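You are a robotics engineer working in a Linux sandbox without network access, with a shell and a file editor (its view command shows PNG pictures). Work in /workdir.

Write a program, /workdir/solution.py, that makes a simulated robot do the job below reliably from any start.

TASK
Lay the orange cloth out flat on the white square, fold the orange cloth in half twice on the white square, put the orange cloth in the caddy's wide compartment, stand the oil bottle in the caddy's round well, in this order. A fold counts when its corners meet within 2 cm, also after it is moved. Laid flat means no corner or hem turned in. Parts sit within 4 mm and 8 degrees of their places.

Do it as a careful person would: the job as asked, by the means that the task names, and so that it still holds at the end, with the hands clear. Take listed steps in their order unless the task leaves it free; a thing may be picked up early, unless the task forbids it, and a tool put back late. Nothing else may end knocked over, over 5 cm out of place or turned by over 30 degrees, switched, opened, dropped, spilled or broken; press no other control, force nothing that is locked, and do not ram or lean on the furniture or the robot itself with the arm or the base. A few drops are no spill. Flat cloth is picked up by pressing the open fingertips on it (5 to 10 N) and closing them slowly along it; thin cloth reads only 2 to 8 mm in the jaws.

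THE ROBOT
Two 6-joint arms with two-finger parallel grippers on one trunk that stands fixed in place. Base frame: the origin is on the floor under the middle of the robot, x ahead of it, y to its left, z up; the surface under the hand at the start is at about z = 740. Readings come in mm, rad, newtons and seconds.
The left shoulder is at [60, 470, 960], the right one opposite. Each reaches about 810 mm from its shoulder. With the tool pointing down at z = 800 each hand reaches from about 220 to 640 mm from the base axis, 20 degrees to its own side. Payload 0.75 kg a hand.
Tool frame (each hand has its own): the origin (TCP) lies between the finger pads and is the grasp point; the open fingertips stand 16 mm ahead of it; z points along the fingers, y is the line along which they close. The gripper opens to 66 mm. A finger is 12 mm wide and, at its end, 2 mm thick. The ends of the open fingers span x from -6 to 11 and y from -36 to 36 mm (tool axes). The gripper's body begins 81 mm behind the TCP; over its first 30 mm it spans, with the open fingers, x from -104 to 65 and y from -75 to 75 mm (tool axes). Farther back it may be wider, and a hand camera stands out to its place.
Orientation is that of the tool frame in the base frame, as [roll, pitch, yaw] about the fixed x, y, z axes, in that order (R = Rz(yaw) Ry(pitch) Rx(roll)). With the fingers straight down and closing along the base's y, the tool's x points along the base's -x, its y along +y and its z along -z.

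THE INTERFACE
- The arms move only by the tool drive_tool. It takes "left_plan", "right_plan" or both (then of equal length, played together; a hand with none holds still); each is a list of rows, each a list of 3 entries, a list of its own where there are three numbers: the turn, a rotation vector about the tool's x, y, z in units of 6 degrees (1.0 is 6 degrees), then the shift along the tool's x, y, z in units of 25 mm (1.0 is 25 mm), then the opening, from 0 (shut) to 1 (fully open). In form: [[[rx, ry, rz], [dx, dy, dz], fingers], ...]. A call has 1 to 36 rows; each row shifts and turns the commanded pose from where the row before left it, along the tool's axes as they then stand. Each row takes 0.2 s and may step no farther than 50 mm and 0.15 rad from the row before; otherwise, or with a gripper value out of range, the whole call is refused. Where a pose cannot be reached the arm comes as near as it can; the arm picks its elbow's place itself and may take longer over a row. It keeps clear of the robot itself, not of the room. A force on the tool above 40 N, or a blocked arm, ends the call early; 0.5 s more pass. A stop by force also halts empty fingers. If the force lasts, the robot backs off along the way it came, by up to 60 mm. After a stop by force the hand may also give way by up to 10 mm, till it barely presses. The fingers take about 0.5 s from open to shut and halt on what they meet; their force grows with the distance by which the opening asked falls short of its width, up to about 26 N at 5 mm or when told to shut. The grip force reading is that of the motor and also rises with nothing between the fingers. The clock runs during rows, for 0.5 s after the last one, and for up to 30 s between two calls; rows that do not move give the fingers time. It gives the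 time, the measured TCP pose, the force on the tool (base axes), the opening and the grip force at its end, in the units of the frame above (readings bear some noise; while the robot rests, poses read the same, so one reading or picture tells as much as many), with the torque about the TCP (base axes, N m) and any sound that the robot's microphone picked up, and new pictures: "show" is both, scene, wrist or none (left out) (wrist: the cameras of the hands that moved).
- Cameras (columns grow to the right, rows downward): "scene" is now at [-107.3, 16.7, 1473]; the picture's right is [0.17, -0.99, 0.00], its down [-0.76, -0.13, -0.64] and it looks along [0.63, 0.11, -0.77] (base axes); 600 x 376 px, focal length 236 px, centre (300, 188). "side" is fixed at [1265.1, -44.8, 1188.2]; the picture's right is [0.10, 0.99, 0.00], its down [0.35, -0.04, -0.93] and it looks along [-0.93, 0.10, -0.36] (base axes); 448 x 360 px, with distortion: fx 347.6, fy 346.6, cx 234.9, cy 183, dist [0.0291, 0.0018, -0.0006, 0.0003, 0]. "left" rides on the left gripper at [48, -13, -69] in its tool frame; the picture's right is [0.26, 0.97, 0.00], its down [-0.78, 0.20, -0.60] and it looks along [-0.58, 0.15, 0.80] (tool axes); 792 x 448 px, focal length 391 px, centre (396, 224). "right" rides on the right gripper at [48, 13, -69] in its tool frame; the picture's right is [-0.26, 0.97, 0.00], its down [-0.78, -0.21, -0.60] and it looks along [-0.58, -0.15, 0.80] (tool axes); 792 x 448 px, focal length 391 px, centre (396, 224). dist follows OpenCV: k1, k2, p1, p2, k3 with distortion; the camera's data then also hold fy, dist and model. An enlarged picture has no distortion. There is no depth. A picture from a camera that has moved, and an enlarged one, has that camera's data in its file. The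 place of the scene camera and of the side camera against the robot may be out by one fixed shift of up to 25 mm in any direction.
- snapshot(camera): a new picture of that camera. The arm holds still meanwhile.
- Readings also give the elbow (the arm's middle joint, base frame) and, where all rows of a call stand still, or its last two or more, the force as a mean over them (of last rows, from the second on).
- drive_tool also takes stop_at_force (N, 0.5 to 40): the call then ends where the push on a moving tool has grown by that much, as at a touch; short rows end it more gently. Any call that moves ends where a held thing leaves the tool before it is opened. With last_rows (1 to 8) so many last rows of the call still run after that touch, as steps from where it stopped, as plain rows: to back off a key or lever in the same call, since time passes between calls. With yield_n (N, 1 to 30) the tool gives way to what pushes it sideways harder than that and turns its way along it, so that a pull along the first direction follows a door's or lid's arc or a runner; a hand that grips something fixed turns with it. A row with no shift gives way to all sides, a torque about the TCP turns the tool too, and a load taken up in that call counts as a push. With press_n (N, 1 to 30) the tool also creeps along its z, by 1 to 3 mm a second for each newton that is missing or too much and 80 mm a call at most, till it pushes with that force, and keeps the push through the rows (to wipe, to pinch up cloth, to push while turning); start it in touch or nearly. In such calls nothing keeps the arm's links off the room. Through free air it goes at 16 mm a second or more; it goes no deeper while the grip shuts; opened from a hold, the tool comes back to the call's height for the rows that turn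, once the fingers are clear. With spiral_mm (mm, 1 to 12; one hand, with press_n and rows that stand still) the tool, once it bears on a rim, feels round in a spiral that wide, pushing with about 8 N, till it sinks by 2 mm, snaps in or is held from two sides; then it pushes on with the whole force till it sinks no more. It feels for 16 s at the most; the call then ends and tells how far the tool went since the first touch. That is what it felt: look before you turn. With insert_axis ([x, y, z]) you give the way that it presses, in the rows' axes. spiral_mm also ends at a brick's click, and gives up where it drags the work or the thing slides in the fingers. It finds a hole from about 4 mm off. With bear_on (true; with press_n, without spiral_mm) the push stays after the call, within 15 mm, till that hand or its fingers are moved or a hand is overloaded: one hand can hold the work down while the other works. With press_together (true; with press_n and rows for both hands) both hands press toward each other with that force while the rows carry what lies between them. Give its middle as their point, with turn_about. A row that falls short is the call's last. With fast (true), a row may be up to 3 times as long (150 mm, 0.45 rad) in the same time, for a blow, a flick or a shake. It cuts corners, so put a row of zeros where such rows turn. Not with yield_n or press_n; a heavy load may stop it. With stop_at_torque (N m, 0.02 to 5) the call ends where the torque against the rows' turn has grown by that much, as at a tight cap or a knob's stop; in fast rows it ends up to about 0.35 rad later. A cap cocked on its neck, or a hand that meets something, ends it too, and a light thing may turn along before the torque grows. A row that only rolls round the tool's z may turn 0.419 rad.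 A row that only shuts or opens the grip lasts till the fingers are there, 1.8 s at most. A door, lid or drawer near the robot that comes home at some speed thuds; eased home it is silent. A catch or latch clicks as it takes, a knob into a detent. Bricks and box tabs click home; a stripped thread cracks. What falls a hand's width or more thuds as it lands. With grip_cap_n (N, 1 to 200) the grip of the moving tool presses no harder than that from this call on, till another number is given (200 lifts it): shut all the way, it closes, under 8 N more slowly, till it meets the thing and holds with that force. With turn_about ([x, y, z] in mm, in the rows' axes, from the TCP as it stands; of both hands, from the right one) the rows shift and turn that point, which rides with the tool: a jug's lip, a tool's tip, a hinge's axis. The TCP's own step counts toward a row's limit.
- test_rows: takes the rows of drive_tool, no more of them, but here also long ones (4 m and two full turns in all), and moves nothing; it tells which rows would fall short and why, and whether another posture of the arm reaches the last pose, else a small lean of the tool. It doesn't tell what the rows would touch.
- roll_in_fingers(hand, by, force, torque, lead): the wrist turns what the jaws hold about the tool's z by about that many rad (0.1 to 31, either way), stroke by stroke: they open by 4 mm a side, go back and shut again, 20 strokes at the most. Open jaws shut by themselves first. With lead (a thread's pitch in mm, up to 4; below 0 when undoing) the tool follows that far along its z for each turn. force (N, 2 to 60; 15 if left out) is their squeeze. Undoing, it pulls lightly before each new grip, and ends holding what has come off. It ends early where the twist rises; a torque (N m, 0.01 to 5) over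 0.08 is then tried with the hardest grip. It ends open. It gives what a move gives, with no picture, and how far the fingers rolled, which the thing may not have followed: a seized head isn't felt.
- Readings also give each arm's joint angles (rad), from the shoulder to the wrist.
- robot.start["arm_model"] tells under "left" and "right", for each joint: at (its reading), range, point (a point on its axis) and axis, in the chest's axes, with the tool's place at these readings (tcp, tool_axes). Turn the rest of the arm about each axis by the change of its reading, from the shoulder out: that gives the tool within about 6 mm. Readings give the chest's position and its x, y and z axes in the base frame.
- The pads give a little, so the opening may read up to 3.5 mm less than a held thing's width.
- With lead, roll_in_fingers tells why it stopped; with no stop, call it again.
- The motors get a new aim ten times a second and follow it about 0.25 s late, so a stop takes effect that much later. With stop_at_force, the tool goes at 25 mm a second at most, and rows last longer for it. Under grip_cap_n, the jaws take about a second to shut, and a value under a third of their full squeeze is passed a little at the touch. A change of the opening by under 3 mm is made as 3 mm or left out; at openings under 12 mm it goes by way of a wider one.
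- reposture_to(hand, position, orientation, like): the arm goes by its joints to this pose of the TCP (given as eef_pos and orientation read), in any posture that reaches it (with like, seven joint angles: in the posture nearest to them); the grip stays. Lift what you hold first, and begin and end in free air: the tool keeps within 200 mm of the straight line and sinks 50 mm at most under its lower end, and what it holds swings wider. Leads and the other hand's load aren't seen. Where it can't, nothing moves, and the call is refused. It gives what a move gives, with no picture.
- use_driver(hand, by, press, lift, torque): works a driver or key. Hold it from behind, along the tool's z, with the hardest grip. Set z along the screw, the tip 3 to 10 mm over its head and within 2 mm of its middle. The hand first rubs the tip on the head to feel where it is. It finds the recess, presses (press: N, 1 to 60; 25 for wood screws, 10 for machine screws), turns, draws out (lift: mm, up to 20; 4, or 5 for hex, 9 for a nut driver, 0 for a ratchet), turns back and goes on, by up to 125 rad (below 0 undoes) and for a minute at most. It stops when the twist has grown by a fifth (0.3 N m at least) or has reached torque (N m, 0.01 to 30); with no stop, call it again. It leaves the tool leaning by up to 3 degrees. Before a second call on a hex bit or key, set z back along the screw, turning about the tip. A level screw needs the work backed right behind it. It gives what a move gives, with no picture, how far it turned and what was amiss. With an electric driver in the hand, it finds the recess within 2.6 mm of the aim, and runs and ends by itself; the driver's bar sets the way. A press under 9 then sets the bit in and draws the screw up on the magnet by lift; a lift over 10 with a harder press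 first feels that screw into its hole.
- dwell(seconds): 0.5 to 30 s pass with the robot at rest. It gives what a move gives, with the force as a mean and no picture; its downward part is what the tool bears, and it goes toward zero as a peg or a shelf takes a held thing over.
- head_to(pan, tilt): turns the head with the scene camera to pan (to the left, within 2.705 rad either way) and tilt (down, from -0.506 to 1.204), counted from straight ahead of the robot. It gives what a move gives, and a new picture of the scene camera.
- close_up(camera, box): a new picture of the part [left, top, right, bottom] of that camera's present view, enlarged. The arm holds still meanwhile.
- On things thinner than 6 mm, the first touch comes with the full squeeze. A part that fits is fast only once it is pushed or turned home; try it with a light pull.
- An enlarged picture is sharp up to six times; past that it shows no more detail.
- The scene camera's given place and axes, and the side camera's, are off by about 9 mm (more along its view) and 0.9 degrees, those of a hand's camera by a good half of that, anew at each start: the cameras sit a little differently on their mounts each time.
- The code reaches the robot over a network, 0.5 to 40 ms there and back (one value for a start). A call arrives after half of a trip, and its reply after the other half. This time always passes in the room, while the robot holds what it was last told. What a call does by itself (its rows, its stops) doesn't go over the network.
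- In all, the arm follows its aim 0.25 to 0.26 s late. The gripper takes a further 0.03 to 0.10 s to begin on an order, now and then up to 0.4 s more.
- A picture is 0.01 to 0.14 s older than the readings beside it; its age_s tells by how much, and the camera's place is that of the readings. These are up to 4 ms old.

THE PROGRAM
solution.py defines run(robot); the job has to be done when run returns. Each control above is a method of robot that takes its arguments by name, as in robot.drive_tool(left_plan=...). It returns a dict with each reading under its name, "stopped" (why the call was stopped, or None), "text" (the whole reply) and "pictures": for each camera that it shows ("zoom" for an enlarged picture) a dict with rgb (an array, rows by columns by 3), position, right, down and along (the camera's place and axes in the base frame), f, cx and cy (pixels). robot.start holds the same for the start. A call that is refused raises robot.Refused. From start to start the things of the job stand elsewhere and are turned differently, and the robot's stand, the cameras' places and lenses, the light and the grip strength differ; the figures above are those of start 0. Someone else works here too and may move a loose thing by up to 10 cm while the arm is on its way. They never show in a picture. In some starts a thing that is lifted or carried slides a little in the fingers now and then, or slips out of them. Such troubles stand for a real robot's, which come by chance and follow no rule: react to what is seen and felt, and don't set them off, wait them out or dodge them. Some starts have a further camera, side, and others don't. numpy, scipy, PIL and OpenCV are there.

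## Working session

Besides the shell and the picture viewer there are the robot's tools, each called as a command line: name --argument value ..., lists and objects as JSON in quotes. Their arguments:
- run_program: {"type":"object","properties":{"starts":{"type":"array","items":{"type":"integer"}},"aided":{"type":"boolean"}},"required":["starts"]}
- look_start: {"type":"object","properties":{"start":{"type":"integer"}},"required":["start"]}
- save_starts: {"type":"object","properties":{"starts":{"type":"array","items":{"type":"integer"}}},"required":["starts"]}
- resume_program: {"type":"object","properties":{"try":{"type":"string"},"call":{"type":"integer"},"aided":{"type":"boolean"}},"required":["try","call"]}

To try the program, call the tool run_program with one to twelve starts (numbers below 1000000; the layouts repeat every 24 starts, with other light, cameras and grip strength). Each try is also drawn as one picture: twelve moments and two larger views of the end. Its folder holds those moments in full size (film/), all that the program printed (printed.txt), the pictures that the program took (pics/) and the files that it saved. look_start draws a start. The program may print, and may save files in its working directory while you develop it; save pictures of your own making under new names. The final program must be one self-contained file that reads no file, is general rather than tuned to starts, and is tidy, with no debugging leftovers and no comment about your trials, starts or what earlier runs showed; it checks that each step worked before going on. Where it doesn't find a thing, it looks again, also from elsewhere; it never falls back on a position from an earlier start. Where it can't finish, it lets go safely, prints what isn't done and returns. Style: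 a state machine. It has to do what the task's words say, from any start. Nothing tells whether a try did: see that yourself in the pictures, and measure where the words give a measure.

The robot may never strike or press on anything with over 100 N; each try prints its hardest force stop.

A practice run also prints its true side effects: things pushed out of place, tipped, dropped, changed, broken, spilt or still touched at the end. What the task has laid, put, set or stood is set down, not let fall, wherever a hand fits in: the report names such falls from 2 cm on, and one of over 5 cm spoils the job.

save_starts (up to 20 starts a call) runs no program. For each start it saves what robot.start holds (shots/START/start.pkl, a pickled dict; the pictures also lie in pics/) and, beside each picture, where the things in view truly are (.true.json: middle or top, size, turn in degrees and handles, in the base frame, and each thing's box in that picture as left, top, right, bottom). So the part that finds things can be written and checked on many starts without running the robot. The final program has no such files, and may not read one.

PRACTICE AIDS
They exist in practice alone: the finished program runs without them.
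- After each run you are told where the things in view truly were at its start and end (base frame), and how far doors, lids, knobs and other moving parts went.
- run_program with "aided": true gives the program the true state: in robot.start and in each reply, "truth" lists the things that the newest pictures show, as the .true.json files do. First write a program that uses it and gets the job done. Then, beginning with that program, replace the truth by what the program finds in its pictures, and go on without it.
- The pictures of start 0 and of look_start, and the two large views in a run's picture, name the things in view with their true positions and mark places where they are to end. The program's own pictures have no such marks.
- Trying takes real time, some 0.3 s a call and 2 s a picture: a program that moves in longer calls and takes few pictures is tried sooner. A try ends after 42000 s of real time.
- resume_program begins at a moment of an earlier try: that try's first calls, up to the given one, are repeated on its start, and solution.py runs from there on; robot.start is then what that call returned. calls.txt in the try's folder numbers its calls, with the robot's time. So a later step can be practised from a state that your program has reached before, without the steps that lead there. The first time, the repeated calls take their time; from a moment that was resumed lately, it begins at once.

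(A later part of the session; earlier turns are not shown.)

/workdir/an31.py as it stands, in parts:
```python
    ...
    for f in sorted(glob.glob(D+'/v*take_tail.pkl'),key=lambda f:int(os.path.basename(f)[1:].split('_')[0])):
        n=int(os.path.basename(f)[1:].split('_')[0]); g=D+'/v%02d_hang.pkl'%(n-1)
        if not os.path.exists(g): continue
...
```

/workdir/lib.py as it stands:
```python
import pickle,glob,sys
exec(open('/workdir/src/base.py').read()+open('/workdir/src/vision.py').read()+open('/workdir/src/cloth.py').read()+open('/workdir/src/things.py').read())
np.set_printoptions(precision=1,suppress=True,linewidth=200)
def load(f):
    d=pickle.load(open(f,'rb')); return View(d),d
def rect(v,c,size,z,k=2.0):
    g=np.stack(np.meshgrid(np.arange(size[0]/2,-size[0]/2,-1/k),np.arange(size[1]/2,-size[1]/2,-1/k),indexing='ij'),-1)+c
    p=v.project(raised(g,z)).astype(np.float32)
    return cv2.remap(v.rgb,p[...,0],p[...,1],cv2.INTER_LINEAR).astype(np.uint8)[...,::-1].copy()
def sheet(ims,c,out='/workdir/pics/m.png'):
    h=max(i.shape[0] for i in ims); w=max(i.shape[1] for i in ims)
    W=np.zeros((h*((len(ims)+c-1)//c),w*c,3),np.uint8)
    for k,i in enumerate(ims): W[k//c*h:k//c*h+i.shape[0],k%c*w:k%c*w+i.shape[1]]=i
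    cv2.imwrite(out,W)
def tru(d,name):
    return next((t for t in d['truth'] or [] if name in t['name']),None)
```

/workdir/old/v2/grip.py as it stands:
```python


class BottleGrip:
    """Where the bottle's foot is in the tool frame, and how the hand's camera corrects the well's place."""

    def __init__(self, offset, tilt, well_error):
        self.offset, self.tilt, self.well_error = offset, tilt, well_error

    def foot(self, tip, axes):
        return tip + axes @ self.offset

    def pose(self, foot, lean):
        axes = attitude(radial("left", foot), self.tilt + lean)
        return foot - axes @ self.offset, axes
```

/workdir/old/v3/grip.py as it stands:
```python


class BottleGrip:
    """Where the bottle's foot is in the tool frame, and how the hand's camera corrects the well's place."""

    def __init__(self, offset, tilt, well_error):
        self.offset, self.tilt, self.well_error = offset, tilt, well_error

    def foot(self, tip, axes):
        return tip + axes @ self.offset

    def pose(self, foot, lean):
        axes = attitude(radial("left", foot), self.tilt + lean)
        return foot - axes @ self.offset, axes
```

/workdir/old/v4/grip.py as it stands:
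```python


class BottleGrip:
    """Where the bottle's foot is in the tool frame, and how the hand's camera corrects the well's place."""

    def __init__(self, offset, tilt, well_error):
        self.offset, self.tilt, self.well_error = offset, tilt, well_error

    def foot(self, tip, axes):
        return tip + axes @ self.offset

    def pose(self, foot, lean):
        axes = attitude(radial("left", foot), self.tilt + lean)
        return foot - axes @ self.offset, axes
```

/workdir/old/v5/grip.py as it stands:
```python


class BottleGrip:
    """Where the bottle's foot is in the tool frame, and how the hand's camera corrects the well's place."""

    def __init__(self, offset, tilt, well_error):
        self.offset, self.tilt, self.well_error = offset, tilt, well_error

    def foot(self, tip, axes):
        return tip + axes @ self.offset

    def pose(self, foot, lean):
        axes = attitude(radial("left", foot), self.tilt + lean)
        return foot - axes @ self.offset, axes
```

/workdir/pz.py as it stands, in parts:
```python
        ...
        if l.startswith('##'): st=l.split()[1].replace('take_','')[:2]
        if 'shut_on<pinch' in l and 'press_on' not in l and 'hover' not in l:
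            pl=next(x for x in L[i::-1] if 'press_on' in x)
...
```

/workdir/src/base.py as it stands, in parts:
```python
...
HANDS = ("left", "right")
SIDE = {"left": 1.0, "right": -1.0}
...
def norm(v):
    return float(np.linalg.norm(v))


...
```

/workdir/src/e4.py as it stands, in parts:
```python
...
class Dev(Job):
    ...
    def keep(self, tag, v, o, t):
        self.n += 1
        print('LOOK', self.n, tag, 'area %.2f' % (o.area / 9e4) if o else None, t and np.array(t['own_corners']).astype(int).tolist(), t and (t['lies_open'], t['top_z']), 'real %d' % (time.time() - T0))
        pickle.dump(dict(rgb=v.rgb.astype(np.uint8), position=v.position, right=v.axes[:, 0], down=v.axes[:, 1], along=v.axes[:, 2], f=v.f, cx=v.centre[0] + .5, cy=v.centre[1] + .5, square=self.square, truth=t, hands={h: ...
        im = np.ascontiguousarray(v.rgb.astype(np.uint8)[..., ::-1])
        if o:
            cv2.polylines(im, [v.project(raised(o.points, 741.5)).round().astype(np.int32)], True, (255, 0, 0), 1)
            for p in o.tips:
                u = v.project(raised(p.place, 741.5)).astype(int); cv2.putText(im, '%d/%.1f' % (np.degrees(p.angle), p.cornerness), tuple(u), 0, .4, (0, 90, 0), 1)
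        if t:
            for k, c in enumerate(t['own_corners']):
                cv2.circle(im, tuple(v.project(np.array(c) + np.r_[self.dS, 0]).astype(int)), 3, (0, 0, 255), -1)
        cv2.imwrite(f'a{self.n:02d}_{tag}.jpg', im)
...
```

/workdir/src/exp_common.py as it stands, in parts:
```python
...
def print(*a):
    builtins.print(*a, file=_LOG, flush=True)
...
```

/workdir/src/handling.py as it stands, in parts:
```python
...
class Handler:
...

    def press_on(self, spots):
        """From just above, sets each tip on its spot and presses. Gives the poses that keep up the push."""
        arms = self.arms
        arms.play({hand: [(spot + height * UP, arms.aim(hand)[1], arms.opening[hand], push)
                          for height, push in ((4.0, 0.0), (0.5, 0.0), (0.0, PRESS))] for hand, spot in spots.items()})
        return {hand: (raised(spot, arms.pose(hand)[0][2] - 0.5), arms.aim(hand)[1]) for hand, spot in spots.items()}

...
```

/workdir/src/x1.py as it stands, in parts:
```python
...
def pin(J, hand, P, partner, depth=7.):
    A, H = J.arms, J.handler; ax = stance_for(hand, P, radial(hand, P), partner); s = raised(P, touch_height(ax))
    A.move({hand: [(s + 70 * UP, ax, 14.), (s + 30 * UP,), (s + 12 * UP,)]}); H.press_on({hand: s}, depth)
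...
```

View /workdir/pics/m.png

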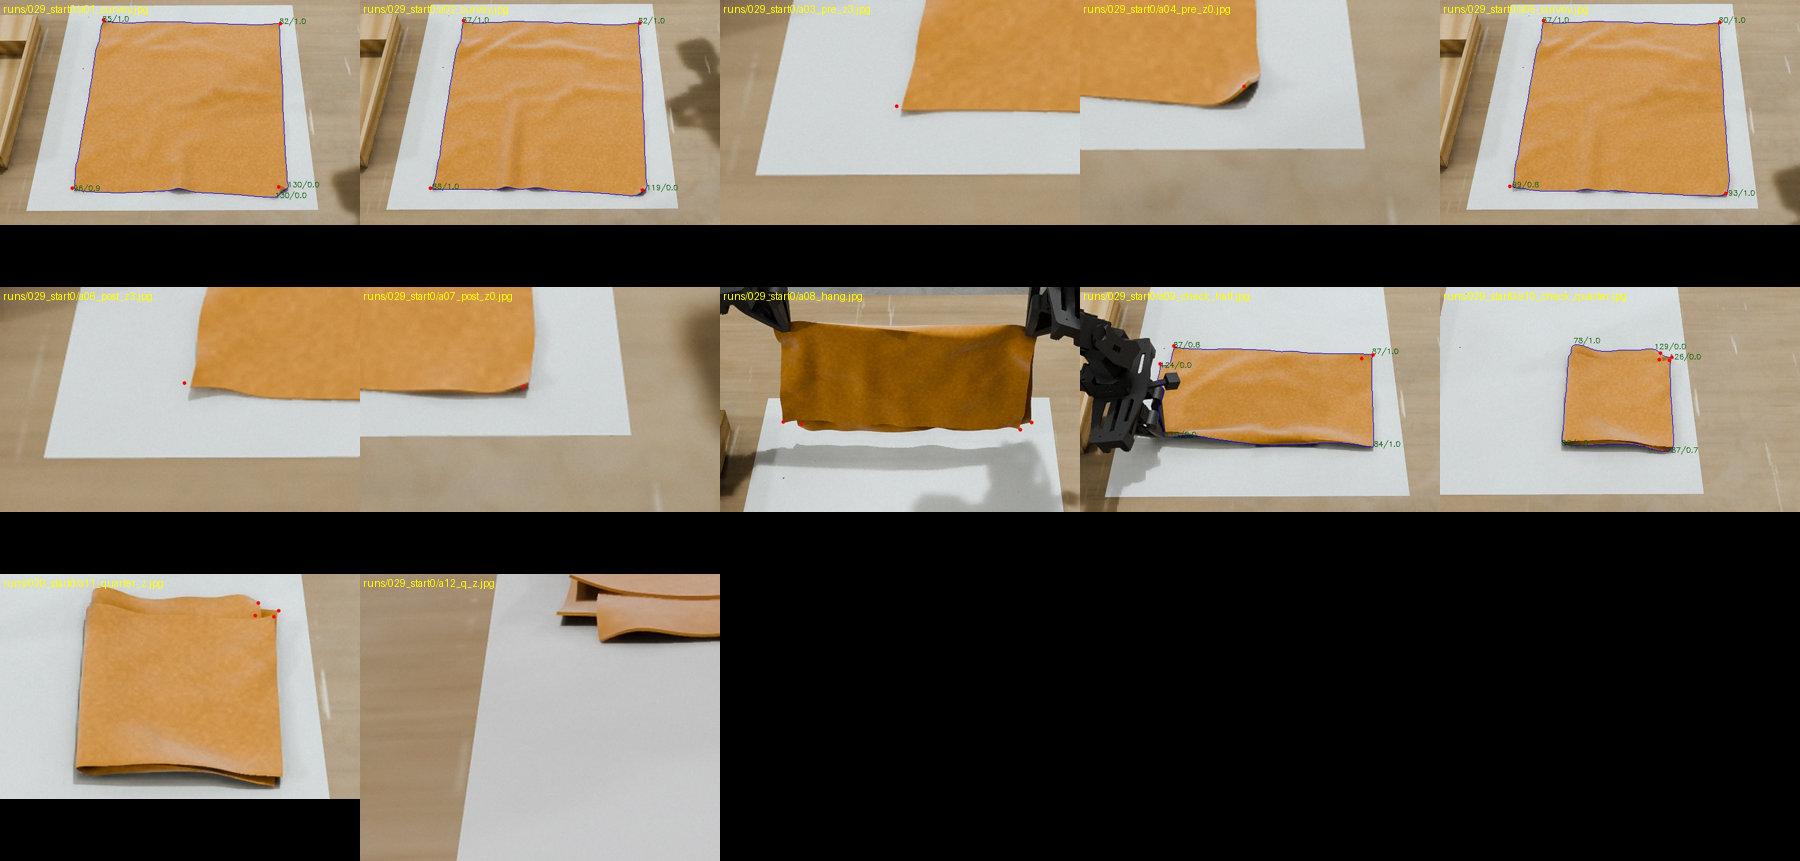

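```bash
cd /workdir
cat > an39.py <<'P'
from lib import *
import os,re
for D in sorted(glob.glob('runs/0[1-9]*_start*/')):
    if not os.path.exists(D+'log.txt') or (len(sys.argv)>1 and D[5:8] not in sys.argv[1:]): continue
    L=open(D+'log.txt').read().split('\n')
    for i,l in enumerate(L):
        if not l.startswith('## fold_once'): continue
        pre=[int(x.split()[1]) for x in L[:i] if x.startswith('LOOK') and 'survey' in x]; j=next((j for j in range(i+1,len(L)) if L[j].startswith('##')),len(L))
        hang=[int(x.split()[1]) for x in L[i:j] if x.startswith('LOOK') and 'hang' in x]; pin=[x for x in L[i:j] if 'PINCH' in x]; shut=[x for x in L[i:j] if 'shut_on<' in x and 'press_on' not in x]
        if not (pre and hang and pin and shut): continue
        a=load(D+'v%02d_survey.pkl'%pre[-1])[1]; h=load(D+'v%02d_hang.pkl'%hang[0])[1]; P=eval(pin[0].split('PINCH')[1])
        C=np.array(a['truth']['own_corners'])+np.r_[a['dS'],0]; Ch=np.array(h['truth']['own_corners'])+np.r_[a['dS'],0]; s=D[5:-1].replace('_start',':')+' n%d'%len(shut)
        for hand,p in zip(HANDS,P):
            ks=np.argsort(-SIDE[hand]*C[:,1])[:2]; ks=ks[np.argsort(C[ks,0])]; T=h['hands'][hand]; d=np.linalg.norm(Ch[ks]-T[0],axis=1); Lh=314 if {int(ks[0]),int(ks[1])} in ({1,2},{0,3}) else 293
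            plan=p[1][0]-C[ks,0].mean(); s+=' | %s L%d(%d) plan%+.0f got%+.0f dz%+.0f pleat%.0f w%.1f %s'%(hand[0],Lh,np.ptp(C[ks,0]),plan,(d[0]-d[1])/2,(Ch[ks[1],2]-Ch[ks[0],2])/2,Lh-d.sum(),T[2],p[2][4:9])
        print(s)
P
python3 an39.py
```

```text
Traceback (most recent call last):
  File "/workdir/an39.py", line 8, in <module>
    pre=[int(x.split()[1]) for x in L[:i] if x.startswith('LOOK') and 'survey' in x]; j=next((j for j in range(i+1,len(L)) if L[j].startswith('##')),len(L))
         ~~~^^^^^^^^^^^^^^
ValueError: invalid literal for int() with base 10: 'survey'
```

```bash
cd /workdir; python3 an39.py 018 021 022 023 024 025 028 029 2>&1 | tail -20; ls runs | grep -c .; grep -c . runs/015_start2/log.txt; grep 'SPREAD check_half' runs/015*/log.txt runs/025*/log.txt
```

```text
018:0 n1 | l L314(307) plan+4 got+3 dz+2 pleat35 w2.9 -1.56 | r L314(301) plan-2 got-7 dz-8 pleat42 w2.9 1.54 
018:0 n1 | l L293(285) plan-1 got+1 dz-0 pleat50 w2.1 -1.56 | r L293(279) plan+8 got+6 dz+4 pleat38 w2.3 1.55 
018:11 n1 | l L293(274) plan-10 got-7 dz-8 pleat51 w2.8 -1.53 | r L293(280) plan+2 got+2 dz+1 pleat40 w2.2 1.60 
018:13 n1 | l L314(289) plan+11 got+10 dz+10 pleat48 w2.6 -1.56 | r L314(309) plan+7 got+1 dz+1 pleat37 w2.6 1.58 
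018:15 n1 | l L293(277) plan+1 got+11 dz+12 pleat43 w2.7 -1.49 | r L293(293) plan-1 got-1 dz-2 pleat31 w2.7 1.61 
018:18 n1 | l L293(287) plan+0 got+2 dz+3 pleat22 w2.4 -1.50 | r L293(286) plan-0 got+2 dz+2 pleat27 w2.6 1.62 
018:2 n1 | l L293(274) plan+7 got+9 dz+8 pleat56 w2.2 -1.56 | r L293(269) plan+12 got+11 dz+11 pleat54 w2.9 1.60 
018:4 n1 | l L293(264) plan-11 got-13 dz-14 pleat51 w2.2 -1.55 | r L293(262) plan+11 got+7 dz+7 pleat53 w2.8 1.58 
018:8 n1 | l L314(315) plan+2 got+1 dz+0 pleat36 w2.6 -1.59 | r L314(311) plan+1 got-1 dz-1 pleat25 w3.0 1.55 
028:12 n1 | l L314(312) plan+3 got+1 dz+0 pleat30 w2.6 1.57  | r L314(315) plan-4 got+2 dz+3 pleat25 w2.3 1.57 
028:14 n1 | l L314(301) plan-4 got-7 dz-7 pleat42 w2.8 1.59  | r L314(317) plan-1 got+3 dz+2 pleat30 w2.8 1.58 
028:16 n1 | l L293(291) plan-1 got-2 dz-2 pleat37 w2.2 1.55  | r L293(294) plan-0 got+1 dz+2 pleat40 w2.2 1.61 
028:6 n1 | l L293(292) plan+2 got+1 dz+2 pleat31 w2.9 1.51  | r L293(295) plan-4 got-7 dz-8 pleat41 w2.2 1.54 
028:7 n1 | l L293(289) plan-3 got-1 dz-2 pleat33 w2.6 1.61  | r L293(298) plan+0 got-0 dz+0 pleat33 w2.3 1.64 
028:8 n1 | l L293(284) plan+5 got+2 dz+2 pleat36 w2.0 1.52  | r L293(281) plan-1 got-0 dz+0 pleat37 w2.3 1.56 
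029:0 n1 | l L314(304) plan-6 got-12 dz-14 pleat37 w2.9 1.55  | r L314(311) plan+4 got-1 dz-2 pleat30 w2.9 1.56 
133
79
```

```bash
cd /workdir
sed -n '64,68p;86,116p' runs/029_start0/calls.txt | cut -c1-100 | paste - - - ; python3 -c "
import json; print(json.load(open('start0/pics/000_side.json')))"; sed -n '/^def side_view/,/^def rolled/p' src/x1.py | head -3
```

```text
64 100.2 s close_up	65 100.3 s close_up	66 101.0 s reposture_to
67 101.7 s reposture_to	68 101.7 s snapshot	86 127.5 s drive_tool
87 128.4 s drive_tool	88 132.3 s drive_tool	89 132.3 s close_up
90 132.4 s close_up	91 132.5 s close_up	92 132.5 s close_up
93 136.3 s drive_tool	94 137.0 s drive_tool	95 137.7 s drive_tool
96 138.4 s drive_tool	97 140.1 s drive_tool	98 142.4 s drive_tool
99 143.3 s drive_tool	100 145.7 s drive_tool	101 145.7 s close_up
102 148.0 s drive_tool	103 150.1 s drive_tool	104 153.4 s drive_tool
105 153.4 s close_up	106 153.5 s close_up	107 160.1 s drive_tool
108 162.2 s drive_tool	109 166.5 s drive_tool	110 166.5 s close_up
111 166.6 s close_up	112 166.7 s close_up	113 166.7 s snapshot
114 166.7 s close_up		
{'position': [1265.1, -44.8, 1188.2], 'right': [0.1018, 0.9948, 0.0], 'down': [0.3537, -0.0362, -0.9347], 'along': [-0.9298, 0.0952, -0.3556], 'f': 347.6, 'cx': 234.9, 'cy': 183.0, 'fy': 346.6, 'dist': [0.0291, 0.0018, -0.0006, 0.0003, 0], 'model': 'radial', 'age_s': 0.092}
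def side_view(J, tag, P, r=120):
    cam = J.robot.start['pictures'].get('side') if J.robot.start.get('pictures') else None
    cam = cam or J.robot.snapshot(camera='side')['pictures']['side']
```

```bash
cd /workdir; ls; wc -l src/*.py; cat build.sh mk.sh
```

```text
__pycache__
an1.py
an10.py
an11.py
an12.py
an13.py
an14.py
an15.py
an16.py
an17.py
an2.py
an28.py
an29.py
an3.py
an30.py
an31.py
an32.py
an33.py
an34.py
an35.py
an36.py
an37.py
an38.py
an39.py
an4.py
an5.py
an6.py
an7.py
an8.py
an9.py
build.sh
cm.py
fm.sh
lib.py
mk.sh
mont.py
ms.sh
old
pics
pz.py
runs
seq.sh
shots
sl.sh
solution.py
src
start0
sur
t1.py
t2.py
tips.pkl
vz.py
zs.sh
   328 src/base.py
   178 src/cloth.py
    19 src/e1.py
    36 src/e2.py
    80 src/e3.py
    93 src/e4.py
    25 src/exp_common.py
    14 src/grip.py
   267 src/handling.py
   111 src/job_bottle.py
   222 src/job_flat.py
    85 src/job_fold.py
   106 src/job_look.py
    51 src/r10.py
    33 src/r11.py
    22 src/r12.py
    19 src/r13.py
    33 src/r14.py
    11 src/r15.py
     7 src/r16.py
     2 src/r17.py
    21 src/r18.py
     2 src/r19.py
     2 src/r20.py
     7 src/r21.py
     6 src/r22.py
    14 src/r23.py
    13 src/r24.py
    20 src/r25.py
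    63 src/r3.py
    85 src/r4.py
    47 src/r5.py
    31 src/r6.py
    72 src/r7.py
    24 src/r8.py
    18 src/r9.py
    79 src/things.py
   231 src/vision.py
   141 src/x1.py
  2618 total
#!/bin/sh
cd /workdir; cat src/base.py src/vision.py src/cloth.py src/things.py src/handling.py src/grip.py src/job_look.py src/job_flat.py src/job_fold.py src/job_bottle.py src/exp_common.py src/e4.py "$@" > solution.py; python3 -m py_compile solution.py
#!/bin/sh
# mk.sh RUN_FOLDER src/rN.py : builds a resume program with that run's calibration
cd /workdir; echo "ST = $(grep -m1 STATE runs/$1/log.txt | cut -c7-)" > /tmp/st.py; shift; ./build.sh /tmp/st.py "$@"
```

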